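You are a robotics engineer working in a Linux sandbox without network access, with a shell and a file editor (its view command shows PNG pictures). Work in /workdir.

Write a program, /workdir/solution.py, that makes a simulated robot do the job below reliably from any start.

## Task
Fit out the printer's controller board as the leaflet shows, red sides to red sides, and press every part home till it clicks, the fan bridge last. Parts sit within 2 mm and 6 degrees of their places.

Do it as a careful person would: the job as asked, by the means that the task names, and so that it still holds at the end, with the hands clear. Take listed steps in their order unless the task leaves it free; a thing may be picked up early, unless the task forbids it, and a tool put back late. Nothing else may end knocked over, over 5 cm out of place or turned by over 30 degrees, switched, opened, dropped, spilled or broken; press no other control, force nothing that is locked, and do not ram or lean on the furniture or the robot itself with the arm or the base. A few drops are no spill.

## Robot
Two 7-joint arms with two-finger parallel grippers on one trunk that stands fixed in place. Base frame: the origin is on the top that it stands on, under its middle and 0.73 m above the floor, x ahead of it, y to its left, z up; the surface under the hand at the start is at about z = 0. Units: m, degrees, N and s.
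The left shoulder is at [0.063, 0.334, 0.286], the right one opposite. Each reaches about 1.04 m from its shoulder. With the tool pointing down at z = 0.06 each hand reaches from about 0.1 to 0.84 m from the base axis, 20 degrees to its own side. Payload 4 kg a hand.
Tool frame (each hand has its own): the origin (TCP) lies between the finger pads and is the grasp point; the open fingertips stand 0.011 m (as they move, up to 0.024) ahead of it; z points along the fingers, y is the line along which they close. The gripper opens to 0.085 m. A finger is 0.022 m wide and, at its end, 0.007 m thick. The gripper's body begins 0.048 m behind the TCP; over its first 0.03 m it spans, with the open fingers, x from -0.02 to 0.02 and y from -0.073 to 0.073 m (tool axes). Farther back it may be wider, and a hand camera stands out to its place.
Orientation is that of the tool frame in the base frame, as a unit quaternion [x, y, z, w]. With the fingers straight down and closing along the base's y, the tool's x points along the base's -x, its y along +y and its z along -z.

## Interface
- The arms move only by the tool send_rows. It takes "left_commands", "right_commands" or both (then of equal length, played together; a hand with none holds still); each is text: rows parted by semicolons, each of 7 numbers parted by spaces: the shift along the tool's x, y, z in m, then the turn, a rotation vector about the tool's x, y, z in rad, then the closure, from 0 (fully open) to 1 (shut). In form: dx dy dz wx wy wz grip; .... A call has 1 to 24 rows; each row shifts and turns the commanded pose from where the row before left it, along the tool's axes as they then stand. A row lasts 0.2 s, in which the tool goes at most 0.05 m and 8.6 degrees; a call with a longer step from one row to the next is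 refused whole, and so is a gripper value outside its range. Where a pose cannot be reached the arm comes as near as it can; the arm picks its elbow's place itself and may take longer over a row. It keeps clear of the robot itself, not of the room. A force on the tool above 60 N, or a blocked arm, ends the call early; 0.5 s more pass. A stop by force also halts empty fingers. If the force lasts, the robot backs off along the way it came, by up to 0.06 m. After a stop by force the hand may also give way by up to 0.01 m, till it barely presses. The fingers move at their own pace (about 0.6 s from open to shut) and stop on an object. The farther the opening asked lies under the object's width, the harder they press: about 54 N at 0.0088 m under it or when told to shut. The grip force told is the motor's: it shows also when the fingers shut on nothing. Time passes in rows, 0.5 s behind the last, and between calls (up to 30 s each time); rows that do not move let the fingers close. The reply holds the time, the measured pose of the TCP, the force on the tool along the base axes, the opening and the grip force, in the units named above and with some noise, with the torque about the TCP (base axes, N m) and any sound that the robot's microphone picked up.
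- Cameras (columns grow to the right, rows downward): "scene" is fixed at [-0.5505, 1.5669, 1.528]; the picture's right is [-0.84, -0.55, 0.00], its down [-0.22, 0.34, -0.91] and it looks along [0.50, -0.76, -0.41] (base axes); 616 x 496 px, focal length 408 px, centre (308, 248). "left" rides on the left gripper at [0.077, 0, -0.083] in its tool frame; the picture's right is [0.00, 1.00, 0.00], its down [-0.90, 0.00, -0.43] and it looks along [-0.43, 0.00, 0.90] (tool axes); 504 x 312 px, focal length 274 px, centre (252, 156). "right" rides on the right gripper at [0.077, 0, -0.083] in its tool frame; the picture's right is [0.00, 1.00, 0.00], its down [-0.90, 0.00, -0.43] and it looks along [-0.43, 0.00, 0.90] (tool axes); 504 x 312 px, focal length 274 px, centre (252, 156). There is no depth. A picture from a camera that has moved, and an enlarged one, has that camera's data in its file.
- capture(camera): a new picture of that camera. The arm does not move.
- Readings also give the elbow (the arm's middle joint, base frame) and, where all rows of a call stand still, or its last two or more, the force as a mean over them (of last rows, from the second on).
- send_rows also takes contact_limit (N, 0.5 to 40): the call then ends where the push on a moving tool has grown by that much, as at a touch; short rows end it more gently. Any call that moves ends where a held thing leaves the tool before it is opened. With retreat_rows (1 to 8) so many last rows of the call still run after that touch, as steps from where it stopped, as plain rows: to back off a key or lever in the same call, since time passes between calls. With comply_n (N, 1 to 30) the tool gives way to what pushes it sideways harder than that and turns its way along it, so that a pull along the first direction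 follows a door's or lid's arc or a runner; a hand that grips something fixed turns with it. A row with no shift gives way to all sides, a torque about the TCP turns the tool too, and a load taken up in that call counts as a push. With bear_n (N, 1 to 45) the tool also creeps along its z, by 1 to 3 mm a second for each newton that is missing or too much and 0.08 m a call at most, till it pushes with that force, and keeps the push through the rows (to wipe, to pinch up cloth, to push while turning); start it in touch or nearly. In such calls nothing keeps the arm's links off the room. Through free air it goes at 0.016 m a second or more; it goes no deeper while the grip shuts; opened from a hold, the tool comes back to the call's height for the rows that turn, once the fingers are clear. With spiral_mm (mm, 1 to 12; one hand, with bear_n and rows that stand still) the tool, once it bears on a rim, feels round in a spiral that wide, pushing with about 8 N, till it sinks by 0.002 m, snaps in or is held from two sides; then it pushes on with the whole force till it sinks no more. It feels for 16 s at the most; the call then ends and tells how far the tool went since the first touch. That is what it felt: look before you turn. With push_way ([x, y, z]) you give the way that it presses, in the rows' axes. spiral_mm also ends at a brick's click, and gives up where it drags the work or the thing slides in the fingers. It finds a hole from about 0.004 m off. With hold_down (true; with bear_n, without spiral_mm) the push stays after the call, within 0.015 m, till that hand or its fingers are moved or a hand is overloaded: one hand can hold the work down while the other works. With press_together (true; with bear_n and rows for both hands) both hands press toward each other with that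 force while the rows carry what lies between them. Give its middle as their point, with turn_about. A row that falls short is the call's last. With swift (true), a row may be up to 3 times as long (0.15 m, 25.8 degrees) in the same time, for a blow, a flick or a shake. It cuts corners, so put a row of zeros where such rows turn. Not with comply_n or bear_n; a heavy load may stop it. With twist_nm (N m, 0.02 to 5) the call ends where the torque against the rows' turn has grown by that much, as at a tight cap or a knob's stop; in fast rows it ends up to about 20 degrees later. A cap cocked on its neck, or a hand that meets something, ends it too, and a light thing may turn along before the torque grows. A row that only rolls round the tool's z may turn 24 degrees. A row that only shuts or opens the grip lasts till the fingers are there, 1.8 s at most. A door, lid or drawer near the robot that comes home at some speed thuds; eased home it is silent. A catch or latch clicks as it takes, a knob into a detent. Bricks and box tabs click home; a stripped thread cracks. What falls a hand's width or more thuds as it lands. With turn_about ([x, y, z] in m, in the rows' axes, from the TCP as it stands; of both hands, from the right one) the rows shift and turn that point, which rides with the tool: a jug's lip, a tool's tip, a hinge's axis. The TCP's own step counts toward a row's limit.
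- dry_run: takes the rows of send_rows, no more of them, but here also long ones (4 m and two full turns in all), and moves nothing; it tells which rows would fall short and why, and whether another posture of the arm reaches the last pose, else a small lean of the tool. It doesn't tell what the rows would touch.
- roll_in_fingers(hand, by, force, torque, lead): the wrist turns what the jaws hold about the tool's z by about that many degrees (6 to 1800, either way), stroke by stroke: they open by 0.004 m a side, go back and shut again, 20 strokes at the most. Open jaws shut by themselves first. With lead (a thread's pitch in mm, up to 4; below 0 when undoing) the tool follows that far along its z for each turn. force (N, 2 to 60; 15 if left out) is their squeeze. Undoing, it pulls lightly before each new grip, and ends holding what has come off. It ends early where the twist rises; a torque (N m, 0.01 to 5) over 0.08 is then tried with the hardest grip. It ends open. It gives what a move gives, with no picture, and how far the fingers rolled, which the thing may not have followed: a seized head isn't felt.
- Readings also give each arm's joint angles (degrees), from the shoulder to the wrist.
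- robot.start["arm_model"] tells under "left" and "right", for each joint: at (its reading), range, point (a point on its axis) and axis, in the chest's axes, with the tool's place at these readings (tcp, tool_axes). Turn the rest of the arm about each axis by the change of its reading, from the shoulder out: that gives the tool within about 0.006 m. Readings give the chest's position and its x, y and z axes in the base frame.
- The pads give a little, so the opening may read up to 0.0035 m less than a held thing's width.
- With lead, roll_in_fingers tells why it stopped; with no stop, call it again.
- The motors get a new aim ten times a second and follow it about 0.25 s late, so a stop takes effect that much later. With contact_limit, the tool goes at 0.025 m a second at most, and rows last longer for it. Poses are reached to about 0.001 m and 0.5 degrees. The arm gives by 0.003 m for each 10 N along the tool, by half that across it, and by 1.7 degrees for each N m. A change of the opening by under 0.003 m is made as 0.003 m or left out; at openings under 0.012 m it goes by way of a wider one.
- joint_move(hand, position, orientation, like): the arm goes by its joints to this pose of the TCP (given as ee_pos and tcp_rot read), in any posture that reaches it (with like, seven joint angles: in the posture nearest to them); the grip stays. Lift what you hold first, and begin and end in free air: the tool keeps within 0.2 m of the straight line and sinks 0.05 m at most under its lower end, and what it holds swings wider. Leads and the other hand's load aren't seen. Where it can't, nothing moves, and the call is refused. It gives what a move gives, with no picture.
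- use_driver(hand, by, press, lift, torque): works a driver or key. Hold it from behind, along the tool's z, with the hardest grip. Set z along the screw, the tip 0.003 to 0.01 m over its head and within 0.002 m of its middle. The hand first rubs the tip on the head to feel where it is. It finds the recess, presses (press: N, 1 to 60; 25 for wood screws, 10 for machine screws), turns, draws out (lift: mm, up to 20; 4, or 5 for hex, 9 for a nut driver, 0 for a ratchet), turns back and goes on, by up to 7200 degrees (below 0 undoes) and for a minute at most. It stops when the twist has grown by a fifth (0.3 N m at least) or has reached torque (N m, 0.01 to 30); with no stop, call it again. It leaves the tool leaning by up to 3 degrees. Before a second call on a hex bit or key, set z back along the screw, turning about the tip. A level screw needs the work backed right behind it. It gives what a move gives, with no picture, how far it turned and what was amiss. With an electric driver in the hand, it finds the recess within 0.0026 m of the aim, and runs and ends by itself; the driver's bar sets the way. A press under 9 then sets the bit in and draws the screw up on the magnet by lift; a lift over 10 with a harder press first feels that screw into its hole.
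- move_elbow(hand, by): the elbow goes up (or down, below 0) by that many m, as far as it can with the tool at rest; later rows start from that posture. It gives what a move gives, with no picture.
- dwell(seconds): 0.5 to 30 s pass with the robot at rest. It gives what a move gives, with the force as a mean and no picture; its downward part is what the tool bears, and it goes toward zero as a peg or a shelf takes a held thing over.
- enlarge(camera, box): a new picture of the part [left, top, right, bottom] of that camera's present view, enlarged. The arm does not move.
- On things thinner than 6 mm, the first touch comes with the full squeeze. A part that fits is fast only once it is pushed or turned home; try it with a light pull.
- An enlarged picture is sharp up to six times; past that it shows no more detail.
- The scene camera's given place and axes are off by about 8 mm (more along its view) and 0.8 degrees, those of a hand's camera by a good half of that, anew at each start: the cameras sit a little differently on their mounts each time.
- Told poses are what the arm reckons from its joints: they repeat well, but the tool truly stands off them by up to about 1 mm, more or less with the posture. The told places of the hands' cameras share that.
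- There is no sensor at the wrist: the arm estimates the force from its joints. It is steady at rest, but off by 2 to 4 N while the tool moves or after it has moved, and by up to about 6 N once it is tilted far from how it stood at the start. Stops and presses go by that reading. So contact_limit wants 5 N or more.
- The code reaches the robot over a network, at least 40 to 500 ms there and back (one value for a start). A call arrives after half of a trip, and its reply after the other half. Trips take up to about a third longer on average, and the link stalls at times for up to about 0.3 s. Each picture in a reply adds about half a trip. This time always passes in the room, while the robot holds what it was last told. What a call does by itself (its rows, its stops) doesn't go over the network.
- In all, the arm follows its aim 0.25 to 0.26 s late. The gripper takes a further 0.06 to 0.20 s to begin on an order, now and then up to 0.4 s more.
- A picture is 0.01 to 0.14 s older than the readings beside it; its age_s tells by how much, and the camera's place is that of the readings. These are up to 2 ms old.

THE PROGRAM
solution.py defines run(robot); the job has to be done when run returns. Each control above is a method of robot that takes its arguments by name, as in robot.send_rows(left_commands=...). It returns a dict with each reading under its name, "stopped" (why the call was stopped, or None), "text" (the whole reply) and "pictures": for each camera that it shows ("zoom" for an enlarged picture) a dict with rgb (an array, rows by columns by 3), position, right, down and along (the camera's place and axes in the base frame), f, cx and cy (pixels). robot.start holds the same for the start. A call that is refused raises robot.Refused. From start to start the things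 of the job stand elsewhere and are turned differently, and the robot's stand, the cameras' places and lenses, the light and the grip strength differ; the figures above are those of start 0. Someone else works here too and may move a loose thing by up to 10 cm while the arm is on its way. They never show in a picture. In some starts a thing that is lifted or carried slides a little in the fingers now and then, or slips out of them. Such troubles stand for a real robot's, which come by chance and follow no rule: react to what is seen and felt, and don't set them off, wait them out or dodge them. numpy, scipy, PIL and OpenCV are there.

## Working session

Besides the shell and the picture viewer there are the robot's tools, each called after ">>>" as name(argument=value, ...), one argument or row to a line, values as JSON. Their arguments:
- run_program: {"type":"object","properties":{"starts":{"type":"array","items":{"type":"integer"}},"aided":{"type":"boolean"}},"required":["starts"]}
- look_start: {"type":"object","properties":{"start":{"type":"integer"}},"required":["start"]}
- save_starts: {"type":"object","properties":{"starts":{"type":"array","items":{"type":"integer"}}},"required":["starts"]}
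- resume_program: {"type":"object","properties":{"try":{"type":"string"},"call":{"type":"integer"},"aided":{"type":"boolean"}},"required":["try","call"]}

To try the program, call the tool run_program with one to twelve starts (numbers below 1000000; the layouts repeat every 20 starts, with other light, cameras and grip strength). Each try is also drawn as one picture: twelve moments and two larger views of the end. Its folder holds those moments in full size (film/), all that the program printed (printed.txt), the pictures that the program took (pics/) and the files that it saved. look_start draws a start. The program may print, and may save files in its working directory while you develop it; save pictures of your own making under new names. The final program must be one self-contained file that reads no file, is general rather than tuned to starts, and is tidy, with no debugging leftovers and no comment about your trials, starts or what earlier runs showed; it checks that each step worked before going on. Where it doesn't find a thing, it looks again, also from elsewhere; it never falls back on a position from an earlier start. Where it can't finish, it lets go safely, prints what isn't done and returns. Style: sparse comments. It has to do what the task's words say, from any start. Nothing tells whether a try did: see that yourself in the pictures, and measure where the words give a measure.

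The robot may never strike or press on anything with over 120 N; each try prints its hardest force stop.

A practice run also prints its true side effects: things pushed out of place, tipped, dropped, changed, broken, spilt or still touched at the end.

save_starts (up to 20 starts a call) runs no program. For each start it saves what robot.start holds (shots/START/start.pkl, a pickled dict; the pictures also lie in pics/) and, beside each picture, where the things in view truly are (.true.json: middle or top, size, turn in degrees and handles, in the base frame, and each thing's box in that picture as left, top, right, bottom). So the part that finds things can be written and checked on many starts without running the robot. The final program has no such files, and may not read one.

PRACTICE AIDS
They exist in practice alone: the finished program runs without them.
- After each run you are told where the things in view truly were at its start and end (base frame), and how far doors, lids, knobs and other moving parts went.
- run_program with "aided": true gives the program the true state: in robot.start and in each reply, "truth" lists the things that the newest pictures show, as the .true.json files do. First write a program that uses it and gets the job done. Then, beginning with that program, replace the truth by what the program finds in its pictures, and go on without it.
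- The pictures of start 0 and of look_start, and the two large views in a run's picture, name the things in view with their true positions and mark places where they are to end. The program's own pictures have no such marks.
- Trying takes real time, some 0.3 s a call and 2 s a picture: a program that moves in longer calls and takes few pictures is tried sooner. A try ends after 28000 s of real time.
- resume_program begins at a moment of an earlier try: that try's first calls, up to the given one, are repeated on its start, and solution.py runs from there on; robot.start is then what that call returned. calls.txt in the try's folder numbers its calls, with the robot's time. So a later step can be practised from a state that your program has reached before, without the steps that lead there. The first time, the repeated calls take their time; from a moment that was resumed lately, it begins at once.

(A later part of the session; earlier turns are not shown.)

```bash
cd /workdir; cat dev/a_geom.py dev/b_model.py dev/c_arm.py dev/d_things.py
```

```text
"""Fits out the printer's controller board.

The hand cameras find the board and the loose parts by matching box models of them to colours and edges.
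Each part is picked up, handed to the other hand where it has to be set upright, brought over its socket
by sight and pressed in till it clicks. After any setback the robot looks again and plans anew.
"""
import collections
import copy
import functools
import itertools

import cv2
import numpy as np
from scipy.spatial import ConvexHull
from scipy.spatial.transform import Rotation

MM = 0.001
UP = np.array([0.0, 0.0, 1.0])


# ---------------------------------------------------------------- poses (4 x 4 matrices)

def pose(p=(0, 0, 0), R=np.eye(3)):
    T = np.eye(4)
    T[:3, :3], T[:3, 3] = R, p
    return T


def turn(axis, degrees):
    return Rotation.from_rotvec(np.radians(degrees) * unit(axis)).as_matrix()


def twist(v):
    return pose(v[:3], Rotation.from_rotvec(v[3:]).as_matrix())


def untwist(T):
    return np.r_[T[:3, 3], Rotation.from_matrix(T[:3, :3]).as_rotvec()]


def inv(T):
    return pose(-T[:3, :3].T @ T[:3, 3], T[:3, :3].T)


def apply(T, points):
    return np.asarray(points) @ T[:3, :3].T + T[:3, 3]


def shifted(T, d):
    return pose(T[:3, 3] + d, T[:3, :3])


def unit(v):
    v = np.asarray(v, float)
    return v / np.maximum(np.linalg.norm(v, axis=-1, keepdims=True), 1e-12)


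def angle(A, B):
    return np.degrees(np.arccos(np.clip((np.trace(A[:3, :3].T @ B[:3, :3]) - 1) / 2, -1, 1)))


def gap(A, B):
    return np.linalg.norm(A[:3, 3] - B[:3, 3])


# ---------------------------------------------------------------- shapes made of boxes

CORNERS = np.array(list(itertools.product((-1, 1), repeat=3)), float)

COLOURS = ("red", "orange", "gold", "green", "blue", "purple", "white", "grey", "black", "metal", "pin", "navy", "any")
DIRECTIONS = np.array([turn(UP, 137.508 * i) @ [np.sqrt(1 - z * z), 0, z] for i, z in enumerate(np.linspace(-0.995, 0.995, 200))])


class Shape:
    """Boxes in mm as (colour, x0, x1, y0, y1, z0, z1, chamfer); rings (x, y, z, radius, *normal) are drawn on faces."""

    def __init__(self, boxes, spacing=1.0, blank=(), rings=()):
        self.colours = [b[0] for b in boxes]
        table = np.array([b[1:] for b in boxes], float) * MM
        self.lo, self.hi, self.chamfer = table[:, 0:6:2], table[:, 1:6:2], table[:, 6]
        self.corners = ((self.lo + self.hi)[:, None] / 2 + (self.hi - self.lo)[:, None] / 2 * CORNERS).reshape(-1, 3)
        self.middle = (self.lo.min(0) + self.hi.max(0)) / 2
        self.radius = np.linalg.norm(self.corners - self.middle, axis=1).max()
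        samples = [s for i in range(len(boxes)) if self.colours[i] not in ("any", *blank) for s in self.edges(i, spacing * MM)]
        samples += [self.ring(np.array(r[:3]) * MM, r[3] * MM, np.array(r[4:]), spacing * MM) for r in rings]
        self.looks = {}
        if samples:
            self.points, self.tangents, self.first, self.second, self.owner, self.sharp = map(np.concatenate, zip(*samples))

    def edges(self, i, spacing):
        lo, hi, c, axes = self.lo[i], self.hi[i], self.chamfer[i], np.eye(3)
        for k, sa, sb in itertools.product(range(3), (-1, 1), (-1, 1)):
            a, b = (k + 1) % 3, (k + 2) % 3
            length = hi[k] - lo[k] - 2 * c
            n = int(length / spacing + 0.3)
            if n < 1:
                continue
            X = np.empty((n, 3))
            X[:, k] = lo[k] + c + (np.arange(n) + 0.5) / n * length
            X[:, a], X[:, b] = (hi if sa > 0 else lo)[a], (hi if sb > 0 else lo)[b]
            na, nb = sa * axes[a], sb * axes[b]
            lines = [(X - c * nb, na, unit(na + nb)), (X - c * na, nb, unit(na + nb))] if c else [(X, na, nb)]
            for P, n1, n2 in lines:
                yield (P, *(np.tile(v, (n, 1)) for v in (axes[k], n1, n2)), np.full(n, i), np.full(n, c == 0))

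    def ring(self, centre, radius, normal, spacing):
        a = np.arange(0, 2 * np.pi, spacing / radius)[:, None]
        out, normals = np.cos(a) * np.roll(normal, 1) + np.sin(a) * np.roll(normal, 2), np.tile(normal, (len(a), 1))
        return centre + radius * out, np.cross(normal, out), normals, normals, np.zeros(len(a), int), np.ones(len(a), bool)

    def cast(self, origin, rays):
        """Ray parameter at which each ray enters each box, inf for a miss."""
        if len(rays) > 20000:
            return np.hstack([self.cast(origin, rays[i:i + 20000]) for i in range(0, len(rays), 20000)])
        step = 1 / np.where(np.abs(rays) < 1e-9, 1e-9, rays).astype(np.float32)
        lo, hi = (self.lo - origin).astype(np.float32), (self.hi - origin).astype(np.float32)
        near, far = np.float32(0), np.float32(np.inf)
        for k in range(3):
            a, b = lo[:, k, None] * step[:, k], hi[:, k, None] * step[:, k]
            near, far = np.maximum(near, np.minimum(a, b)), np.minimum(far, np.maximum(a, b))
        return np.where(near < far, near, np.inf)

    def outline(self, eye):
        """Indices of the edge samples that can be seen from a point."""
        rays = self.points - eye
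        front1, front2 = (rays * self.first).sum(1) < 0, (rays * self.second).sum(1) < 0
        index = np.flatnonzero((front1 != front2) | (front1 & self.sharp))
        hits = self.cast(eye, rays[index])
        hits[self.owner[index], np.arange(len(index))] = np.inf
        return index[hits.min(0) > 1 - 0.15 * MM / np.linalg.norm(rays[index], axis=1)]

    def look(self, k, count):
        """Surface points seen from the k-th direction, their colours, and the area (mm2) that each stands for."""
        if (k, count) not in self.looks:
            d = DIRECTIONS[k]
            u = unit(np.cross(d, (0.3, 0.5, 0.8)))
            axes = np.array([u, np.cross(d, u)])
            flat = (self.corners - self.middle) @ axes.T
            grid = np.arange(4 * count)[:, None] * [0.754878, 0.569840] % 1 * np.ptp(flat, axis=0) + flat.min(0)
            eye, rays = self.middle + d, grid @ axes - d
            hits = self.cast(eye, rays)
            colours = np.array([COLOURS.index(c) for c in self.colours])[hits.argmin(0)]
            seen = np.flatnonzero(np.isfinite(hits.min(0)) & (colours != COLOURS.index("any")))
            some = np.resize(seen, count)
            area = np.prod(np.ptp(flat, axis=0) / MM) * len(seen) / len(grid) / count
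            self.looks[k, count] = eye + np.minimum(hits.min(0)[some, None], 2) * rays[some], colours[some], area
        return self.looks[k, count]

    def distance(self, points):
        d = np.maximum(self.lo[:, None] - points, points - self.hi[:, None])
        return (np.linalg.norm(np.maximum(d, 0), axis=2) + np.minimum(d.max(2), 0)).min(0)


# ---------------------------------------------------------------- arm and gripper geometry

HANDS = ("left", "right")
OTHER = {"left": "right", "right": "left"}
SIDE = {"left": 1.0, "right": -1.0}
JOINT_SIGN = {"left": np.array([-1.0, 1, 1, 1, 1, 1, 1]), "right": np.array([1.0, 1, -1, 1, -1, 1, -1])}
LINKS = np.array([[0, 5.4, 128.3], [0, 6.4, 210.4], [0, -6.4, 210.4], [0, -6.4, 208.4], [0, -0.2, 106], [0, 0, 167.4], [0, 0, 142.1]]) * MM
JOINT_MAX = np.radians([175, 126, 175, 145, 175, 117, 175])
JOINT_MIN = np.radians([-175, -126, -175, 2, -175, -117, -175])
JOINT_COST = np.array([1, 1, 0.8, 1, 0.4, 0.4, 0.25])
UPPER_ARM, FOREARM, HAND_LENGTH = 0.4208, 0.3144, 0.3095
FULL_OPENING = 0.0851
DOWN = np.diag([-1.0, 1.0, -1.0])
CAMERA = pose((0.077, 0, -0.083), turn((0, 1, 0), -25.55) @ turn(UP, 90))


def axis_turns(a, k):
    i, j = (k + 1) % 3, (k + 2) % 3
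    R = np.zeros(a.shape + (3, 3))
    R[..., i, i] = R[..., j, j] = np.cos(a)
    R[..., j, i], R[..., i, j], R[..., k, k] = np.sin(a), -np.sin(a), 1
    return R


def forward(hand, q):
    """Joint places (the last one is the TCP) and tool axes for rows of joint angles."""
    q = np.atleast_2d(q) * JOINT_SIGN[hand]
    places, R = [np.tile([0.06, 0.33 * SIDE[hand], 0.1575], (len(q), 1))], np.eye(3)
    for i in range(7):
        R = R @ axis_turns(q[:, i], 1 if i % 2 else 2)
        places.append(places[-1] + R @ (LINKS[i] * [1, SIDE[hand], 1]))
    return np.stack(places, 1), R * [-1, -1, 1]


BRANCHES = list(itertools.product(np.radians([0, -15, 15, -30, 30, -50, 50, -70, 70]), (1, -1), (1, -1)))
SWIVEL, SHOULDER_FLIP, WRIST_FLIP = np.array(BRANCHES).T


def postures(hand, T):
    """Joint angles for a fixed set of elbow swivels and branches, with each one's room to the joint ends."""
    R, aim = T[:3, :3], np.tile(T[:3, 3], (len(SWIVEL), 1))
    for _ in range(3):
        reach = aim - HAND_LENGTH * R[:, 2] - [0.06, 0.33 * SIDE[hand], 0.2858]
        length = np.clip(np.linalg.norm(reach, axis=1), 0.15, 0.733)[:, None]
        u = unit(reach)
        v = unit(UP - u[:, 2:] * u)
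        ahead = (length ** 2 + UPPER_ARM ** 2 - FOREARM ** 2) / (2 * length)
        elbow = ahead * u + np.sqrt(UPPER_ARM ** 2 - ahead ** 2) * (np.cos(SWIVEL)[:, None] * v + np.sin(SWIVEL)[:, None] * np.cross(u, v))
        q1, q2 = np.arctan2(SHOULDER_FLIP * elbow[:, 1], SHOULDER_FLIP * elbow[:, 0]), SHOULDER_FLIP * np.arccos(elbow[:, 2] / UPPER_ARM)
        M = axis_turns(q1, 2) @ axis_turns(q2, 1)
        fore = unit(np.einsum("nji,nj->ni", M, length * u - elbow))
        q3, q4 = np.arctan2(fore[:, 1], fore[:, 0]), np.arccos(fore[:, 2])
        W = (M @ axis_turns(q3, 2) @ axis_turns(q4, 1)).transpose(0, 2, 1) @ (R * [-1, -1, 1])
        s = WRIST_FLIP
        q = np.stack([q1, q2, q3, q4, np.arctan2(s * W[:, 1, 2], s * W[:, 0, 2]), s * np.arccos(np.clip(W[:, 2, 2], -1, 1)),
                      np.arctan2(s * W[:, 2, 1], -s * W[:, 2, 0])], 1) * JOINT_SIGN[hand]
        miss = T[:3, 3] - forward(hand, q)[0][:, -1]
        aim = aim + miss
    room = np.minimum(q - JOINT_MIN, JOINT_MAX - q)
    room[:, 3] = np.minimum(2 * (JOINT_MAX[3] - q[:, 3]), q[:, 3] - np.radians(12))
    room[:, 5] = np.minimum(room[:, 5], np.abs(q[:, 5]))
    return q, np.where(np.linalg.norm(miss, axis=1) < 0.003, np.degrees(room.min(1)), -1)


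def pinned(hand, q, points):
    """Joint angles near the given rows that have the TCP at the given points."""
    for _ in range(6):
        tcp = forward(hand, q)[0][:, -1]
        slopes = np.stack([forward(hand, q + MM * axis)[0][:, -1] - tcp for axis in np.eye(7)], 2) / MM
        step = (np.linalg.pinv(slopes) @ (points - tcp)[..., None])[..., 0]
        q = np.clip(q + step.clip(-0.3, 0.3), JOINT_MIN + 0.15, JOINT_MAX - 0.1)
    return q


def tip_reach(opening):
    """How far the fingertips stand ahead of the TCP."""
    return np.sqrt(0.0571 ** 2 - (opening / 2 - 0.0049) ** 2) - 0.0325


def hand_balls(opening):
    """Balls (x, y, z, radius) that cover the gripper behind its pads, its camera and the wrist."""
    w, tip = opening / 2, tip_reach(opening)
    knuckle = 0.052 + 0.2 * w
    half = [(0, w + 0.014, tip - 0.036, 0.014), (0, (w + 0.016 + knuckle) / 2, tip / 2 - 0.055, 0.016), (0, knuckle, -0.066, 0.015),
            (0, 0.025, -0.07, 0.028), (0.055, 0.025, -0.165, 0.024)]
    middle = [(0, 0, -0.105, 0.04), (0, 0, -0.14, 0.044), (0.08, 0, -0.098, 0.025), (0.05, 0, -0.11, 0.02)]
    return np.array(half + [(x, -y, z, r) for x, y, z, r in half] + middle)


def finger_shape(opening):
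    w, tip = opening / 2 / MM, tip_reach(opening) / MM
    half = [(-11, 11, w, w + 7, tip - 37.5, tip), (-7, 7, w + 7, w + 14, tip - 50, tip - 7), (-19, 19, w + 2, w + 30, -55, tip - 38)]
    boxes = [("any", *b, 0) for b in half] + [("any", x0, x1, -y1, -y0, z0, z1, 0) for x0, x1, y0, y1, z0, z1 in half]
    return Shape(boxes + [("any", -22, 22, -70, 70, -140, -48, 0)])


def chain(a, b, count, radius):
    t = np.linspace(0, 1, count)[:, None]
    P = np.asarray(a, float)[..., None, :] * (1 - t) + np.asarray(b, float)[..., None, :] * t
    return np.concatenate([P, np.full(P.shape[:-1] + (1,), radius)], -1)


def arm_balls(hand, q, extra):
    """Balls of upper arm (first 7), forearm (next 6), wrist (next 3) and of what rides on the tool, for rows of joint angles."""
    P, R = forward(hand, q)
    held = np.concatenate([P[:, -1:] + extra[:, :3] @ R.transpose(0, 2, 1), np.broadcast_to(extra[:, 3:], (len(P), len(extra), 1))], 2)
    links = chain(P[:, 1], P[:, 3], 7, 0.052), chain(P[:, 3], P[:, 5], 6, 0.048), chain(P[:, 5], P[:, 6], 4, 0.044)[:, 1:]
    return np.concatenate([*links, held], 1)


TRUNK = np.r_[chain((0, 0, 0.01), (0, 0, 0.06), 3, 0.046), chain((0.06, 0, 0.105), (-0.07, 0, 0.105), 7, 0.029),
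              chain((0, 0, 0.14), (-0.15, 0, 0.77), 24, 0.03), [(-0.11, 0, 0.83, 0.08)]]
COLUMNS = np.concatenate([chain((0.06, y, 0.01), (0.06, y, 0.29), 9, 0.051) for y in (0.33, -0.33)])
SELF_GAP = 0.009
PARKED = np.radians([-50, 12, 0, 92, 0, 76, 0])
PARKED_BALLS = {hand: arm_balls(hand, PARKED, hand_balls(FULL_OPENING))[0] for hand in HANDS}


def ball_gap(a, b):
    return (np.linalg.norm(a[..., :, None, :3] - b[..., None, :, :3], axis=-1) - a[..., :, None, 3] - b[..., None, :, 3]).min((-1, -2))


def view_pose(target, distance, azimuth=0.0, lean=0.0, roll=0.0):
    """Tool pose whose camera looks at a point from above, leaning toward an azimuth."""
    tilt = turn(turn(UP, azimuth) @ [0, 1, 0], lean)
    axes = tilt @ turn(UP, roll) @ np.array([[0.0, 1, 0], [1, 0, 0], [0, 0, -1]])
    return pose(np.asarray(target) + distance * tilt[:, 2], axes) @ inv(CAMERA)

# ---------------------------------------------------------------- the things of the job (mm; red sides at -x, feet at z = 0)

def block(colour, x, y, half_x, half_y, z0, z1, chamfer=0.0):
    return colour, x - half_x, x + half_x, y - half_y, y + half_y, z0, z1, chamfer


def driver_shape(sink, card):
    boxes = [block(card, 0, 0, 7.55, 10.15, 8.5, 10.15), block(sink, 0, 1, 4.75, 6.95, 10.15, 12.1),
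             block("grey", 0, -8.2, 1.2, 1.2, 10.15, 11)]
    boxes += [block(sink, x, 1, 0.5, 6.95, 12.1, 22) for x in (-4.25, -1.42, 1.42, 4.25)]
    for x, colour in ((-6.35, "red"), (6.35, "black")):
        boxes += [block(colour, x, 0, 1.2, 10.15, *z) for z in ((6, 8.5), (10.15, 10.2))]
        boxes += [block("pin", x, (k - 3.5) * 2.54, 0.32, 0.32, 0, 6) for k in range(8)]
    return Shape(boxes, 0.9, blank=("grey",))


def fuse_shape(colour):
    blades = [block("metal", x, 0, 2.62, 0.4, 0, 6.55) for x in (-4.6, 4.6)]
    return Shape([block(colour, 0, 0, 9.1, 2.1, 6.55, 16.6, 0.26), block(colour, 0, 0, 9.45, 2.55, 16.6, 19, 0.4)] + blades, 0.7)


def board_shape():
    top = 11.6
    boxes = [block("navy", 0, 0, 79, 52, 0, top), block("black", 14, -8, 6.9, 6.9, top, 12.85),
             block("black", -20, -28, 12.5, 9.5, top, 21.95, 0.35), block("red", -34.5, -28, 2, 9.5, top, 21.95, 0.35),
             block("green", 18, -34, 12.4, 6, top, 23.3, 0.35), block("white", 56, -28, 6.4, 3.5, top, 21.5, 0.35)]
    boxes += [block("black", -58, y, 11.4, 4.45, top, 21.25, 0.35) for y in (-14, -36)]
    for s in (-1, 1):
        boxes += [block("orange", 81.5 * s, 0, 1.5, 56, 0, 14.6, 0.9), block("orange", 0, 54.5 * s, 83, 1.5, 0, 14.6, 0.9),
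                  block("orange", 91 * s, 0, 8, 9, 0, 4, 0.6), block("any", 92 * s, 0, 3.5, 3.5, 4, 6.5),
                  block("any", 68 * s, 26, 3, 3, top, 23.6)]
    for x in (-42, -14, 14, 42):
        boxes += [block(colour, x + dx, 26, 2.2, 11.4, top, 20.7, 0.2) for dx, colour in ((-6.35, "red"), (6.35, "black"))]
        boxes += [block("white", x, 46, 6.6, 3.1, top, 17.6)]
    return Shape(boxes, 1.8)


TERMINALS = (-7.5, -2.5, 2.5, 7.5)
SHAPES = {
    "blue driver": driver_shape("blue", "purple"),
    "gold driver": driver_shape("gold", "green"),
    "red fuse": fuse_shape("red"),
    "blue fuse": fuse_shape("blue"),
    "relay": Shape([block("grey", 1.5, 0, 9.5, 7.95, 8, 30, 0.75), block("red", -9.5, 0, 1.5, 7.95, 8, 30, 0.75)]
                   + [block("gold", -6.5, 0, 0.4, 3.15, 0, 8)] + [block("gold", 5, y, 2.45, 0.4, 0, 8) for y in (-4.25, 4.25)], 0.9),
    "plug": Shape([block("green", 0, 0, 10.5, 7.05, 8.4, 21.4, 0.65), block("green", 0, 0, 10.05, 3.48, 0, 8.4)]
                  + [block("grey", x, 0, 1.5, 7.1, 13.9, 16.9) for x in TERMINALS]
                  + [block("black", x, 0, 1.6, 1.6, 21.35, 21.45) for x in TERMINALS],
                  0.8, blank=("grey",), rings=[(x, 7.2 * s, 15.4, 1.72, 0, s, 0) for x in TERMINALS for s in (-1, 1)]),
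    "stick": Shape([block("gold", 0, 0, 7.95, 3.72, 6.7, 36.9, 1.6), block("metal", 0, 0, 4.2, 1.3, 0, 6.7)], 0.9),
    "bridge": Shape([block("grey", 0, 0, 20, 20, 33, 43), block("grey", 0, 0, 74.5, 21, 30, 33)]
                    + [block("black", x, 0, 6.4, 16.6, 0, 30) for x in (-68, 68)], 1.5, rings=[(0, 0, 43.05, 18.3, 0, 0, 1)]),
}
BOARD = board_shape()
HOLDERS = [
    Shape([block("white", 0, 0, 46, 75, 0, 5), block("white", 0, 55, 6.8, 3.8, 5, 16)]
          + [block("white", x, y, 9.3, 12, 5, 16) for x in (-24, 24) for y in (-48, 4)], 2.5),
    Shape([block("white", 0, 0, 46, 75, 0, 5), block("white", 0, 51, 12.9, 6.4, 5, 16), block("white", 0, -4, 12.4, 9.4, 5, 16)]
          + [block("white", x, -51, 10.8, 4.2, 5, 16) for x in (-26, 26)], 2.5),
]
LEAFLET = Shape([("any", 0, 150, -210, 210, 0, 282, 0)])
NEXT_LEAFLET = pose((0.429, -0.58, 0), turn((0, 1, 0), 20))
WALL = Shape([("any", 0, 150, -2400, 0, 0, 282, 0)])
NEIGHBOURS = Shape([block("any", 250, -430, 13, 13, 0, 25), block("any", 277, -595, 48, 78, 0, 105),
                    block("any", 300, -770, 52, 55, 0, 35)])
FEET = Shape([block("any", x, y, r * np.cos(a), r * np.sin(a), 0, top) for a in np.radians([20, 37, 53, 70])
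              for x, y, r, top in ((60, -330, 48, 290), (60, 330, 48, 290), (0, 0, 47, 80))])
MAST = Shape([block("any", -5, 0, 90, 28, 80, 135)])

# What goes where on the board, in the leaflet's order: name, place of the part's foot, height of the socket's rim.
Task = collections.namedtuple("Task", "name place rim")
SEATS = [*(Task("blue driver", (x, 26, 13.9), 20.7) for x in (-42, -14, 14)), Task("gold driver", (42, 26, 13.9), 20.7),
         Task("red fuse", (-58, -14, 14.6), 21.25), Task("blue fuse", (-58, -36, 14.6), 21.25), Task("relay", (-20, -28, 14), 21.95),
         Task("plug", (18, -34, 14.7), 23.3), Task("stick", (56, -28, 14), 21.5), Task("bridge", (0, 26, 11.6), 23.6)]
KEYED = ("blue driver", "gold driver", "relay")
# The fingers that put a part in keep above this level of it, those that hand it over keep below.
WAIST = {"blue driver": 12, "gold driver": 12, "red fuse": 13.7, "blue fuse": 13.7, "relay": 18, "plug": 13, "stick": 21, "bridge": 33.5}
HALF_TURN = pose(R=turn(UP, 180))


class Thing:
    def __init__(self, name, shape, T):
        self.name, self.shape, self.pose = name, shape, T
        self.loose = name in SHAPES
        self.views = []

    @property
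    def middle(self):
        return apply(self.pose, self.shape.middle)
```

```bash
cd /workdir; cat dev/h_motion.py dev/i_grasp.py
```

```text
# ---------------------------------------------------------------- moving the arms

class Trouble(Exception):
    """A step did not work out; the caller looks again and retries."""


class Declined(Trouble):
    """The robot refused a call."""


def rows_between(start, goal, closure, step):
    d = inv(start) @ goal
    spin = untwist(d)[3:]
    n = int(max(1, np.ceil(np.linalg.norm(d[:3, 3]) / step), np.ceil(np.degrees(np.linalg.norm(spin)) / 8)))
    return [[*Rotation.from_rotvec(-spin * i / n).apply(d[:3, 3] / n), *spin / n, closure] for i in range(n)]


class Arms:
    """Both arms, their cameras, and the things that they have to keep clear of."""

    def __init__(self, robot):
        self.robot, self.reply = robot, robot.start
        self.closure = {h: 0.0 for h in HANDS}
        self.mount = {h: np.eye(4) for h in HANDS}
        self.gain = {h: white_balance(robot.start["pictures"][h]["rgb"]) for h in HANDS}
        self.held = {h: None for h in HANDS}
        self.trail = {h: [] for h in HANDS}
        self.things = []
        self.clicks = 0
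        self.random = np.random.default_rng(0)

    def call(self, control, **arguments):
        try:
            self.reply = {**self.reply, **getattr(self.robot, control)(**arguments)}
        except self.robot.Refused as refusal:
            raise Declined(str(refusal)) from None
        self.clicks += sum(line.count("snap") + line.count("click") for line in self.reply["text"].splitlines() if line.startswith("heard"))
        for hand in HANDS:
            if self.held[hand]:
                part, grasp = self.held[hand]
                part.pose = self.tool(hand) @ inv(grasp.local)
        return self.reply

    def tool(self, hand):
        return pose(self.reply[hand + "_ee_pos"], Rotation.from_quat(self.reply[hand + "_tcp_rot"]).as_matrix())

    def joints(self, hand):
        return np.radians(self.reply[hand + "_joint angles"])

    def opening(self, hand):
        return self.reply[hand + "_opening"]

    def force(self, hand):
        return np.array(self.reply[hand + "_wrist_force"])

    def holds(self, hand, width):
        return max(width - 4 * MM, 1.5 * MM) < self.opening(hand) < width + 1.5 * MM and self.reply[hand + "_gripper_force"] > 5

    def send(self, hand, rows, **options):
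        for i in range(0, len(rows), 24):
            text = "; ".join(" ".join(f"{v:.6f}" for v in row) for row in rows[i:i + 24])
            if self.call("send_rows", **{hand + "_commands": text}, **options)["stopped"]:
                break
        return self.reply["stopped"]

    def still(self, hand, count):
        return [[0, 0, 0, 0, 0, 0, self.closure[hand]]] * count

    def shift(self, hand, by):
        """Shift the commanded pose along the base axes."""
        return self.send(hand, [[*by @ self.tool(hand)[:3, :3], 0, 0, 0, self.closure[hand]]] + self.still(hand, 2))

    def line(self, hand, goal, step=0.02, **options):
        """Straight move; gives the reason if it was stopped."""
        return self.send(hand, rows_between(self.tool(hand), goal, self.closure[hand], step) + self.still(hand, 2), **options)

    def move(self, hand, goal, step=0.02, exact=False, **options):
        """Straight move that has to arrive."""
        for _ in range(4 if exact else 2):
            if self.line(hand, goal, step, **options):
                raise Trouble(f"the {hand} hand was stopped: {self.reply['stopped']}")
            if gap(self.tool(hand), goal) < (0.2 if exact else 2.5) * MM and angle(self.tool(hand), goal) < (0.25 if exact else 3):
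                break
        if gap(self.tool(hand), goal) > 4 * MM:
            raise Trouble(f"the {hand} hand fell short")

    def set_opening(self, hand, width):
        self.closure[hand] = float(np.clip(1 - width / FULL_OPENING, 0, 1))
        self.send(hand, self.still(hand, 3))

    def gear(self, hand, opening=None, held=None):
        """Balls round a hand, its fingertips and its load."""
        opening = self.opening(hand) if opening is None else opening
        balls = np.r_[hand_balls(opening), [(0, s * (opening / 2 + 0.004), tip_reach(opening) - 0.012, 0.014) for s in (-1, 1)]]
        if held or self.held[hand]:
            part, grasp = held or self.held[hand]
            half = np.ptp(part.shape.corners, axis=0) / 2
            along = np.array([max(half[0] - 0.015, 0), 0, 0])
            ends = apply(inv(grasp.local), [part.shape.middle - along, part.shape.middle + along])
            balls = np.r_[balls, chain(*ends, 5 if along[0] else 1, np.linalg.norm(half - along))]
        return balls

    def balls(self, hand):
        return arm_balls(hand, self.joints(hand), self.gear(hand))[0]

    def standing(self, *but):
        but = [*but, *(held[0] for held in self.held.values() if held)]
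        return [t for t in self.things if t not in but]

    def clearance(self, hand, q, gear, things, other=True):
        """For rows of joint angles, the room to the table, the things and the robot, with the other arm as it stands or parked."""
        balls = arm_balls(hand, q, gear)
        centres, radii = balls[:, 4:, :3].reshape(-1, 3), balls[:, 4:, 3].ravel()
        free = centres[:, 2] - radii
        for thing in things:
            local = apply(inv(thing.pose), centres)
            near = np.linalg.norm(local - thing.shape.middle, axis=1) - radii < thing.shape.radius + 0.04
            if near.any() and thing.name != "robot":
                free[near] = np.minimum(free[near], thing.shape.distance(local[near]) - radii[near])
        return np.min([free.reshape(len(balls), -1).min(1), ball_gap(balls, np.r_[TRUNK, COLUMNS[COLUMNS[:, 1] * SIDE[hand] < 0]]),
                       ball_gap(balls[:, 11:], COLUMNS), ball_gap(balls[:, 14:], balls[:, :5]),
                       ball_gap(balls, self.balls(OTHER[hand]) if other else PARKED_BALLS[OTHER[hand]]) - 0.01], 0)

    def choices(self, hand, goal, then=None, gear=None, other=True, but=None):
        """Good postures at a goal, the cheapest first; 'then' is a pose near by and an opening to which the hand goes on."""
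        q, room = postures(hand, goal)
        index, things = np.flatnonzero(room > 5), self.standing(but)
        if len(index) and then:
            following, more = postures(hand, then[0])
            room = np.where(np.abs(following - q).max(1) < 1.0, np.minimum(room, more), -1)
            index = np.flatnonzero(room > 5)
            if len(index):
                index = index[self.clearance(hand, following[index], hand_balls(then[1]), things, False) > 0.003]
        if len(index):
            index = index[self.clearance(hand, q[index], self.gear(hand) if gear is None else gear, things, other) > 0.008]
        cost = np.abs(q - self.joints(hand)) @ JOINT_COST + 2.5 * np.abs(SWIVEL) + 15 / np.maximum(room, 1)
        return [(cost[i], q[i]) for i in sorted(index, key=lambda i: cost[i])]

    def path_clear(self, hand, a, b, slack=0.17):
        t = np.linspace(0, 1, 3 + int(np.abs(b - a) @ JOINT_COST / 0.05))
        q = a + (b - a) * t[:, None]
        tcp = forward(hand, q)[0][:, -1]
        along = np.clip((tcp - tcp[0]) @ unit(tcp[-1] - tcp[0]), 0, np.linalg.norm(tcp[-1] - tcp[0]))
        stray = np.linalg.norm(tcp - tcp[0] - along[:, None] * unit(tcp[-1] - tcp[0]), axis=1).max()
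        if stray > slack or tcp[:, 2].min() < min(tcp[0, 2], tcp[-1, 2]) - 0.04:
            return False
        gear, gain = self.gear(hand), 0.03 * np.abs(b - a) @ JOINT_COST * t
        height = (arm_balls(hand, q, gear)[:, 4:] @ [0, 0, 1, -1]).min(1)
        return all((room >= np.minimum(wanted, np.minimum(room[0] + gain, room[-1] + gain[::-1]) - 0.003)).all()
                   for room, wanted in ((height, 0.055), (self.clearance(hand, q, gear, self.standing()), 0.02)))

    def plain_route(self, hand, goal):
        """Joint waypoints to a posture, or None; a load is kept low and near the straight line, where a fall does the least harm."""
        start, slack = self.joints(hand), 0.04 if self.held[hand] else 0.17
        if self.path_clear(hand, start, goal, slack):
            return [goal]
        a, b = forward(hand, np.array([start, goal]))[0][:, -1]
        t = np.linspace(0, 1, 3 + int(np.abs(goal - start) @ JOINT_COST / 1.2))[1:-1, None]
        for level in (0.11, 0.135, 0.16, 0.2):
            line = np.maximum(a + (b - a) * t, (0.14, -1, level))
            way = pinned(hand, start + (goal - start) * t, line)
            on_line = np.abs(forward(hand, way)[0][:, -1] - line).max() < 0.03
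            if on_line and self.clearance(hand, way, self.gear(hand), self.standing()).min() > 0.022:
                if all(self.path_clear(hand, *leg, slack) for leg in zip([start, *way], [*way, goal])):
                    return [*way, goal]
        return None

    def roundabout_route(self, hand, goal):
        start = self.joints(hand)
        if self.path_clear(hand, start, goal):
            return [goal]
        outward, inward = [], []
        for trial in range(80):
            share = self.random.choice([0, 1, self.random.uniform(0.1, 0.9)], p=[0.15, 0.15, 0.7])
            via = start + (goal - start) * share + self.random.normal(0, 0.05 + 0.007 * trial, 7)
            via[1] -= np.sign(via[1]) * self.random.uniform(0, 0.4)
            via = np.clip(via, JOINT_MIN + 0.15, JOINT_MAX - 0.1)
            if self.clearance(hand, via, self.gear(hand), self.standing())[0] < 0.03:
                continue
            first, second = self.path_clear(hand, start, via), self.path_clear(hand, via, goal)
            if first and second:
                return [via, goal]
            for a, b in [(via, v) for v in inward[-3:] if first] + [(v, via) for v in outward[-3:] if second]:
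                if self.path_clear(hand, a, b):
                    return [a, b, goal]
            outward += [via] * first
            inward += [via] * second
        return None

    def swing(self, hand, q, goal=None, splits=4):
        """One joint move; where the robot declines it, its halves."""
        places, R = forward(hand, q)
        T = pose(places[0, -1], R[0]) if goal is None else goal
        try:
            self.call("joint_move", hand=hand, position=T[:3, 3].tolist(), like=np.degrees(q).tolist(),
                      orientation=Rotation.from_matrix(T[:3, :3]).as_quat().tolist())
        except Declined:
            debug("refused", hand, splits, np.degrees(self.joints(hand)), np.degrees(q), T[:3, 3])
            return splits > 0 and self.swing(hand, (self.joints(hand) + q) / 2, None, splits - 1) and self.swing(hand, q, goal, splits - 1)
        if self.reply["stopped"]:
            raise Trouble(f"the {hand} arm was stopped: {self.reply['stopped']}")
        return True

    def reach(self, hand, options):
        """Go to the first of the options (posture, pose, ...) to which there is a way, a plain one if any; gives that option."""
        for router, some in ((self.plain_route, options[:12]), (self.roundabout_route, options[:4])):
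            for option in some:
                start, way = self.joints(hand), router(hand, option[0])
                if way and all(self.swing(hand, via) for via in way[:-1]) and self.swing(hand, *option[:2]):
                    self.trail[hand] += [start, *way[:-1]]
                    return option
        return None

    def travel(self, hand, goal, postures):
        """Go to a pose through free air in one of the given postures, the other arm having made way."""
        self.park(OTHER[hand])
        if not self.reach(hand, [(q, goal) for _, q in postures]):
            raise Trouble(f"no way for the {hand} arm")

    def withdraw(self, hand):
        """Try to take an arm out to its own side, if need be by the way that it came."""
        parked, trail = np.r_[PARKED[:6], self.joints(hand)[6].clip(-2.8, 2.8)], self.trail[hand]
        while np.abs(self.joints(hand) - parked)[:6].max() > 0.15 and not self.reach(hand, [(parked, None)]):
            free = trail and self.clearance(hand, trail[-1], self.gear(hand), self.standing())[0] > 0.015
            if not (free and self.path_clear(hand, self.joints(hand), trail[-1]) and self.swing(hand, trail.pop())):
                return False
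        trail.clear()
        return True

    def edge_away(self, hand):
        """Shift a hand a little, toward where it has the most room."""
        points = self.tool(hand)[:3, 3] + 0.03 * DIRECTIONS[DIRECTIONS[:, 2] > 0]
        q = pinned(hand, np.tile(self.joints(hand), (len(points), 1)), points)
        places, R = forward(hand, q[self.clearance(hand, q, self.gear(hand), self.standing()).argmax()])
        self.line(hand, pose(places[0, -1], R[0]), contact_limit=8)

    def park(self, hand):
        for _ in range(3):
            if self.withdraw(hand) or (not self.held[OTHER[hand]] and self.withdraw(OTHER[hand]) and self.withdraw(hand)):
                return
            self.edge_away(hand)
        raise Trouble(f"the {hand} arm cannot make way")

# ---------------------------------------------------------------- choosing grasps

# Room at each finger on the way in, margin to other things, and the cost of making do with them.
CARE = [(4.5 * MM, 3 * MM, 0.0), (3 * MM, 1.5 * MM, 0.8), (1.8 * MM, 0.7 * MM, 2.5)]
PAD = 11 * MM
FINGER = np.array([(x, y, z) for x in np.linspace(-11, 11, 9) for y, z in ((0, 0), (3.5, 0), (7, 0), (7, -8), (7, -18))]
                  + [(x, y, z) for x in (-11, 11) for y in (0, 7) for z in np.arange(-35, 0, 2.5)]
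                  + [(x, y, z) for x in (-7, 0, 7) for y, z in ((10, -7), (12.5, -12), (14.5, -19), (18, -26))]) * MM


def fingers(opening):
    return np.r_[FINGER + [0, opening / 2, 0], FINGER * [1, -1, 1] - [0, opening / 2, 0]]


def levels(tips, R):
    """The lowest and the highest level of a part that fingertips take up; at the bridge's ends they leave every level free."""
    spread = PAD * abs(R[2, 0]) + (abs(R[2, 1]) > 0.9)
    return tips[..., 2] - spread, (tips[..., 2] + spread) * (np.abs(tips[..., 0]) < 0.055)


class Grasp:
    """The tool's pose in the part's frame, the width held there, and the opening on the way in."""

    def __init__(self, local, width, opening, cost=0.0):
        self.local, self.width, self.opening, self.cost = local, width, opening, cost

    @property
    def level(self):
        return levels(apply(self.local, (0, 0, tip_reach(self.width))), self.local)[1]

    def both_ways(self):
        return [self, Grasp(self.local @ HALF_TURN, self.width, self.opening, self.cost)]


class Ground:
    """Heights of the things round a point, widened by each margin."""
    CELL = 0.7 * MM

    def __init__(self, things, point, part=None):
        half = max(0.075, part.shape.radius + 0.04 if part else 0)
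        count = int(2 * half / self.CELL)
        self.corner, eye = point[:2] - half, np.r_[point[:2], 10.0]
        cells = np.indices((count, count)).reshape(2, -1).T * self.CELL + self.corner
        rays, reach = np.c_[cells, np.zeros(len(cells))] - eye, np.ones(len(cells))
        for shape, T in nearby([t for t in things if t.shape is not MAST], point, 1.5 * half):
            reach = np.minimum(reach, shape.cast(apply(inv(T), eye), rays @ T[:3, :3]).min(0))
        # The robot will not bring its fingers close to its own feet.
        shunned = ball_gap(np.c_[cells, np.tile((0.01, 0), (len(cells), 1))][:, None], np.r_[TRUNK[:1], COLUMNS[::9]]) < SELF_GAP
        height = np.float32(np.where(shunned, 0.1, 10 * (1 - reach))).reshape(count, count)
        disks = [cv2.getStructuringElement(cv2.MORPH_ELLIPSE, (2 * round(m / self.CELL) + 1,) * 2) for _, m, _ in CARE]
        self.heights = np.array([cv2.dilate(height, disk) for disk in disks] + [cv2.erode(height, disks[1])])
        if part:
            hovering = self.headroom(apply(part.pose, part.shape.corners), -1)
            self.heights += hovering if abs(hovering) < 1.5 * MM else 0

    def headroom(self, points, level):
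        i, j = np.moveaxis(np.clip((points[..., :2] - self.corner) / self.CELL + 0.5, 0, self.heights.shape[1] - 1).astype(int), -1, 0)
        return (points[..., 2] - self.heights[level][i, j]).min(-1)

    def fit(self, R, tips, widths):
        """For each place of the fingertips, the cost of the most careful level at which they fit, and that level's room."""
        cost, room = np.full(len(tips), np.inf), np.zeros(len(tips))
        for level, (side, _, price) in enumerate(CARE):
            finger = np.r_[FINGER + [0, side, 0], FINGER[FINGER[:, 1] == 0] + [0, min(side, 2 * MM), 0]]
            both = [(tips + s * widths[:, None] / 2 * R[:, 1])[:, None] + finger * [1, s, 1] @ R.T for s in (-1, 1)]
            free = np.min([self.headroom(points, level) for points in both], 0)
            here = np.where(free > 0.1 * MM, price + 0.3 * ramp(free, 2 * MM, 0), np.inf)
            cost, room = np.minimum(cost, here), np.where(here < cost, side, room)
        return cost, room


def tool_axes(axis, degrees):
    y = np.eye(3)[axis]
    z = turn(y, degrees) @ np.roll(y, 1)
    return np.array([np.cross(y, z), y, z]).T


@functools.cache
def pinches(shape, axis, degrees):
    """Ways to pinch a shape along one of its axes from one side: middles of the fingertips, widths, costs."""
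    R, cell = tool_axes(axis, degrees), max(0.6 * MM, shape.radius / 70)
    ranges = [[0.0] if k == axis else np.arange(shape.lo[:, k].min() + cell / 2, shape.hi[:, k].max(), cell) for k in range(3)]
    cells = np.stack(np.meshgrid(*ranges), -1).reshape(-1, 3)
    covered = ((cells[:, None] >= shape.lo) & (cells[:, None] <= shape.hi) | (np.arange(3) == axis)).all(2)
    flat, covered = cells[covered.any(1)] @ R, covered[covered.any(1)]
    sturdy = np.where((shape.hi - shape.lo).min(1) > 0.9 * MM, 1, 0.35)
    offsets = np.meshgrid(np.arange(-16, 17) * max(MM, np.ptp(flat[:, 0]) / 36), np.arange(2.5, 25, 0.5) * MM)
    aside, deeper = (a.reshape(-1, 1) for a in offsets)
    u, d = shape.middle @ R[:, 0] + aside, flat[:, 2].min() + deeper
    surely, maybe = ((np.abs(flat[:, 0] - u) < PAD + m) & (flat[:, 2] < d + m) for m in (-0.5 * MM, 0.9 * MM))
    faces, areas, middles, depths = [], [], [], []
    for extent in (shape.hi[:, axis], -shape.lo[:, axis]):
        outer = np.where(covered, extent, -1)
        faces.append(np.where(maybe, outer.max(1), -1).max(1))
        touch = (surely & (outer.max(1) > faces[-1][:, None] - 0.6 * MM)) * sturdy[outer.argmax(1)]
        areas.append(touch.sum(1) * (cell / MM) ** 2 + 1e-6)
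        depths.append(d[:, 0] - np.where(touch > 0, flat[:, 2], 1).min(1))
        middles.append(touch @ flat[:, [0, 2]] / (touch.sum(1)[:, None] + 1e-6))
    tips, width, area = np.c_[u, (faces[0] - faces[1]) / 2, d] @ R.T, faces[0] + faces[1], np.minimum(*areas)
    cost = 40 / area + 0.03 * np.abs(middles[0][:, 0] - u[:, 0]) / MM + 0.3 * np.linalg.norm(middles[0] - middles[1], axis=1) / MM
    cost += 5 * ramp(np.minimum(*depths), 3.6 * MM, 2 * MM) + ramp(np.abs(aside[:, 0]), 0.016, 0.06)
    good = (area > 2.5) & (width < 0.06) & (width > 3.4 * MM)
    return tips[good], width[good], cost[good]


def lean(R):
    return np.degrees(np.arccos(np.clip(-R[2, 2], -1, 1)))


def grasps(part, places, most_lean=50, above=-np.inf, below=np.inf):
    """For each side, the best grasp between two levels of the part that fits at all the places (pose, ground); the cheapest first."""
    found = []
    for axis, degrees in itertools.product(range(3), range(0, 360, 15)):
        R = tool_axes(axis, degrees)
        leans = [lean(T[:3, :3] @ R) for T, _ in places]
        if sum(leans) > most_lean * len(places) ** 0.5 or max(leans) > most_lean or (below < np.inf and R[2, 2] < -0.01):
            continue
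        tips, width, cost = pinches(part.shape, axis, degrees)
        lowest, highest = levels(tips, R)
        keep = (lowest > above) & (highest < below)
        tips, width, cost, room = tips[keep], width[keep], cost[keep] + sum((a / 30) ** 2 for a in leans), []
        if not len(tips):
            continue
        for T, ground in places:
            price, side = ground.fit(T[:3, :3] @ R, apply(T, tips), width)
            cost, room = cost + price, room + [side]
        i = cost.argmin()
        if cost[i] < np.inf:
            opening = width[i] + 2 * min(side[i] for side in room)
            found.append(Grasp(pose(tips[i] - tip_reach(width[i]) * R[:, 2], R), width[i], opening, cost[i]))
    return sorted(found, key=lambda g: g.cost)


def backed(T, distance):
    return T @ pose((0, 0, -distance))


def hands_apart(a, b):
    """Room between two grippers that hold the same part."""
    balls = [hand_balls(g.opening) for g in (a, b)]
    return ball_gap(*(np.c_[apply(g.local, B[:, :3]), B[:, 3]] for g, B in zip((a, b), balls)))
```

```bash
cd /workdir; cat dev/j_look.py
```

```text
# ---------------------------------------------------------------- looking

class Lost(Trouble):
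    """A part is not where it was thought to be."""


AROUND = range(0, 360, 45)


def in_sight(part, eye, screens):
    """The share of a part's edges that the screens (shape, pose) leave open to a point."""
    rays = apply(part.pose, part.shape.points[part.shape.outline(apply(inv(part.pose), eye))]) - eye
    passing = [shape.cast(apply(inv(T), eye), rays @ T[:3, :3]).min(0) > 0.99 for shape, T in screens]
    return np.mean(np.all([np.ones(len(rays), bool), *passing], 0))


class Eyes(Arms):
    """Keeps the list of things true by looking at them."""

    def zoom(self, hand, low, high):
        return self.call("enlarge", camera=hand, box=[*map(float, low), *map(float, high)])["pictures"]["zoom"]

    def pixel(self, hand, point):
        x, y, z = apply(inv(self.tool(hand) @ CAMERA @ self.mount[hand]), point)
        return PICTURE / 2 + FOCAL * np.array([x, y]) / max(z, 0.01), z

    def picture(self, hand, point, size):
        """An enlargement in which a thing of that size at that point fits."""
        centre, depth = self.pixel(hand, point)
        half = PICTURE / 2 / np.clip(PICTURE[1] * depth / (FOCAL * size), 1, 6)
        centre = np.clip(centre, half, PICTURE - half)
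        return View(self, hand, self.zoom(hand, centre - half, centre + half))

    def panorama(self, hand):
        """The whole view at twice the size."""
        tiles = [[self.zoom(hand, PICTURE / 2 * (u, v), PICTURE / 2 * (u + 1, v + 1)) for u in (0, 1)] for v in (0, 1)]
        return View(self, hand, {**tiles[0][0], "rgb": np.vstack([np.hstack([t["rgb"] for t in row]) for row in tiles])})

    def spread(self, hand):
        if self.closure[hand]:
            self.set_opening(hand, FULL_OPENING)

    def rest(self):
        self.call("dwell", seconds=0.6)

    def vantages(self, hand, point, azimuths, lean, distances, subject=None):
        """Places from which a hand's camera has a point in sight, as (posture, tool pose, azimuth, cost); the cheapest first."""
        found = []
        for azimuth, distance in itertools.product(azimuths, distances):
            eye = (view_pose(point, distance, azimuth, lean) @ CAMERA)[:3, 3]
            sight = chain(eye, point + 0.06 * unit(eye - point), 12, 0.01)
            if any(a == azimuth for _, _, a, _ in found) or ball_gap(sight, np.r_[TRUNK, COLUMNS, self.balls(OTHER[hand])[:-7]]) < 0:
                continue
            screens = nearby(self.standing(subject), point, distance)
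            if any(shape.cast(apply(inv(T), eye), ((point - eye) @ T[:3, :3])[None]).min() < 1 - 0.012 / distance for shape, T in screens):
                continue
            hidden = 1 - in_sight(subject, eye, screens) if subject and subject.loose else 0
            for roll in range(0, 360, 90):
                T = view_pose(point, distance, azimuth, lean, roll)
                for cost, q in self.choices(hand, T)[:1]:
                    if ball_gap(sight[2:], arm_balls(hand, q, np.zeros((0, 4)))[0, :13]) > 0:
                        found.append((q, T, azimuth, cost + 20 * distance + 25 * hidden))
        return sorted(found, key=lambda f: f[3])

    def face(self, hand, point, azimuths, lean, distances, subject):
        """Turn a hand's camera on a point; gives the azimuth it looks from, or None."""
        reached = self.reach(hand, self.vantages(hand, point, azimuths, lean, distances, subject)[:3])
        if reached:
            self.rest()
        return reached and reached[2]

    def visit(self, stances):
        for hand, T in stances:
            self.park(OTHER[hand])
            if self.reach(hand, [(q, T) for _, q in self.choices(hand, T)[:4]]):
                self.rest()
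                yield hand

    def overview(self, elsewhere=False):
        """Stances from which the hands together see the whole bench: the plain ones, or others drawn by lot."""
        stances, y = [], self.board.pose[1, 3]
        for hand in HANDS[::-1]:
            if not elsewhere:
                for x, dy, roll in ((0.25, 0.2, 0), (0.22, 0.12, 180)):
                    stances.append((hand, view_pose((x, y + dy * SIDE[hand], 0), 0.48, roll=roll)))
                continue
            self.park(OTHER[hand])
            for x, dy in ((0.12, 0.02), (0.34, 0.05), (0.34, 0.28), (0.12, 0.28)):
                point = np.array([x, y + dy * SIDE[hand], 0.05])
                some = self.vantages(hand, point, np.add(AROUND, self.random.uniform(0, 45)), 25, (0.36, 0.45))
                stances += [(hand, some[self.random.integers(len(some))][1])] if some else []
        return stances

    def set_up(self):
        """Find the board, the leaflet and the way the cameras sit, and then all the rest."""
        wall = Thing("wall", WALL, pose((0.385, 1.2, 0), turn((0, 1, 0), 20)))
        self.mount = {h: np.eye(4) for h in HANDS}
        self.things = [wall, Thing("robot", FEET, np.eye(4)), Thing("robot", MAST, np.eye(4))]
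        for hand in HANDS:
            self.move(hand, shifted(self.tool(hand), UP * max(0.37 - self.tool(hand)[2, 3], 0)), 0.04)
        sweep = ("right", 0.1), ("right", -0.1), ("left", 0.3), ("left", 0.1)
        for hand in self.visit([(h, view_pose((0.24, y, 0), 0.5)) for h, y in sweep]):
            self.board = find_board(View(self, hand, self.call("capture", camera=hand)["pictures"][hand]), self.random)
            if self.board:
                break
        else:
            raise Trouble("the board is not to be seen")
        centre, far, near = self.board.middle, [], []
        self.things += [self.board, Thing("neighbours", NEIGHBOURS, pose((0, centre[1], 0)))]
        cover = Thing("cover", Shape([block("any", 230, 0, 250, 500, 0, 50)]), pose((0, centre[1], 0)))
        self.things.append(cover)
        for hand in HANDS[::-1]:
            far += [self.panorama(hand) for _ in self.visit([s for s in self.overview() if s[0] == hand])]
            for azimuths, lean in (((90, 45, 135), 35), ((0, 180), 25), ((270, 315, 225), 35), ((45, 225), 30), ((135, 315), 30)):
                if self.face(hand, centre, azimuths, lean, (0.24, 0.32, 0.4), cover) is not None:
                    near.append(self.picture(hand, centre, 0.14))
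        self.things.remove(cover)
        support = calibrate(self.board, near + far, self.random)
        debug("calibrated", len(near), len(far), support, self.board.pose[:3, 3], [untwist(m) * 1000 for m in self.mount.values()])
        if support < 0.5:
            raise Trouble("the board does not look as it should")
        self.things.remove(wall)
        self.things += [find_leaflet(far, self.board), Thing("leaflet", LEAFLET, shifted(NEXT_LEAFLET, (0, centre[1], 0)))]
        self.survey(views=far)
        return True

    def survey(self, elsewhere=False, views=None):
        """Find the holders and the loose parts anew."""
        for hand in HANDS:
            self.park(hand)
            self.spread(hand)
        stances = self.overview(elsewhere)
        views = views or [self.panorama(hand) for hand in self.visit(stances)]
        if not views:
            raise Trouble("the hands find no place to look from")
        fixed = [t for t in self.things if not t.loose and t.name != "holder"]
        scans = [Scan(view, fixed) for view in views]
        holders = find_holders(scans, self.board, self.random)
        big = max(holders, [t for t in self.things if t.name == "holder"], key=len) + find_bridge(scans, fixed, self.board, self.random)
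        spots, zooms = find_spots(scans, self.board), []
        self.things = fixed + big
        for hand in self.visit(stances[::-1]):
            zooms.append([])
            for point, _ in spots:
                if (np.abs(self.pixel(hand, point)[0] / PICTURE - 0.5) < 0.48).all() and not showing(zooms[-1], point, 0.025):
                    zooms[-1].append(self.picture(hand, point, 0.05))
        for part in find_parts(spots, zooms, self.things, self.random, lenient=elsewhere):
            if sum(t.name == part.name for t in self.things) < sum(seat[0] == part.name for seat in SEATS):
                self.things.append(part)
        debug_survey(self, views)

    def locate(self, part, views, anew=False):
        """Fit a part's pose, starting from where it is thought to be; gives the pose and the edge support."""
        shape, point, others = part.shape, part.middle, self.standing(part)
        views = showing(views, point, 0.004) or views
        if part.name == "bridge":
            return fit_edges(shape, part.pose, views, (4, 3) + REACHES, (3, 3, 3, 5, 5, 5), nearby(others, point, 0.1))
        scans = [Scan(view, others, point) for view in views]
        stages, settle = [(12, 16, 2.5, 10), (6, 20, 1.5, 5), (3, 24, 0.6, 2)], resting(shape, -0.002, 0.05, others)
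        poses = [part.pose, *search(shape, np.tile(part.pose, (12, 1, 1)), scans, stages, self.random, settle=settle)[0]]
        if anew:
            poses += [T for _, T in guesses(shape, point, None, scans, others, self.random)[:5]]
        T, support, _ = refine(shape, poses, scans, nearby(others, point))
        if part.name in KEYED:
            T, support, _ = refine(shape, [T, T @ HALF_TURN], scans, nearby(others, point))
        return T, support

    def inspect(self, part):
        """Look at a part from near by and from several sides, and place it and its neighbours anew."""
        point, views, azimuths = part.middle, [], AROUND
        for hand in sorted(HANDS, key=lambda h: (0.2 - point[1]) * SIDE[h]):
            while len(views) < (3 if nearby([self.board], point, 0.02) else 2):
                self.park(OTHER[hand])
                self.spread(hand)
                azimuth = self.face(hand, point, azimuths, 30, np.array([0.22, 0.3, 0.38]) + 0.5 * part.shape.radius, part)
                if azimuth is None:
                    break
                views.append(self.picture(hand, point, 0.035 + 1.7 * part.shape.radius))
                azimuths = [a for a in azimuths if 80 < (a - azimuth) % 360 < 280]
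        T, support = self.locate(part, views, anew=True) if views else (None, 0)
        debug_fit("inspect", part, T, support, views)
        if support < 0.55:
            raise Lost(f"the {part.name} is not where it was")
        part.pose, part.views = T, views
        for other in self.standing(part):
            if other.loose and other.name != "bridge" and len(showing(views, other.middle, 0.006)) > 1:
                T, support = self.locate(other, views)
                other.pose = T if support > 0.6 else other.pose

    def register(self, view):
        """Shift a view so that it has the board just where it is known to be."""
        parts = [(t.shape, t.pose) for t in self.things if t.name in SHAPES]
        T, support = fit_edges(BOARD, self.board.pose, [view], REACHES, (2, 2, 2, 0.15, 0.15, 0.15), parts)
        debug("register", view.hand, round(float(support), 2), (T[:3, 3] - self.board.pose[:3, 3]) / MM)
        if support > 0.35:
            view.told = self.board.pose @ inv(T) @ view.told
        return view
```

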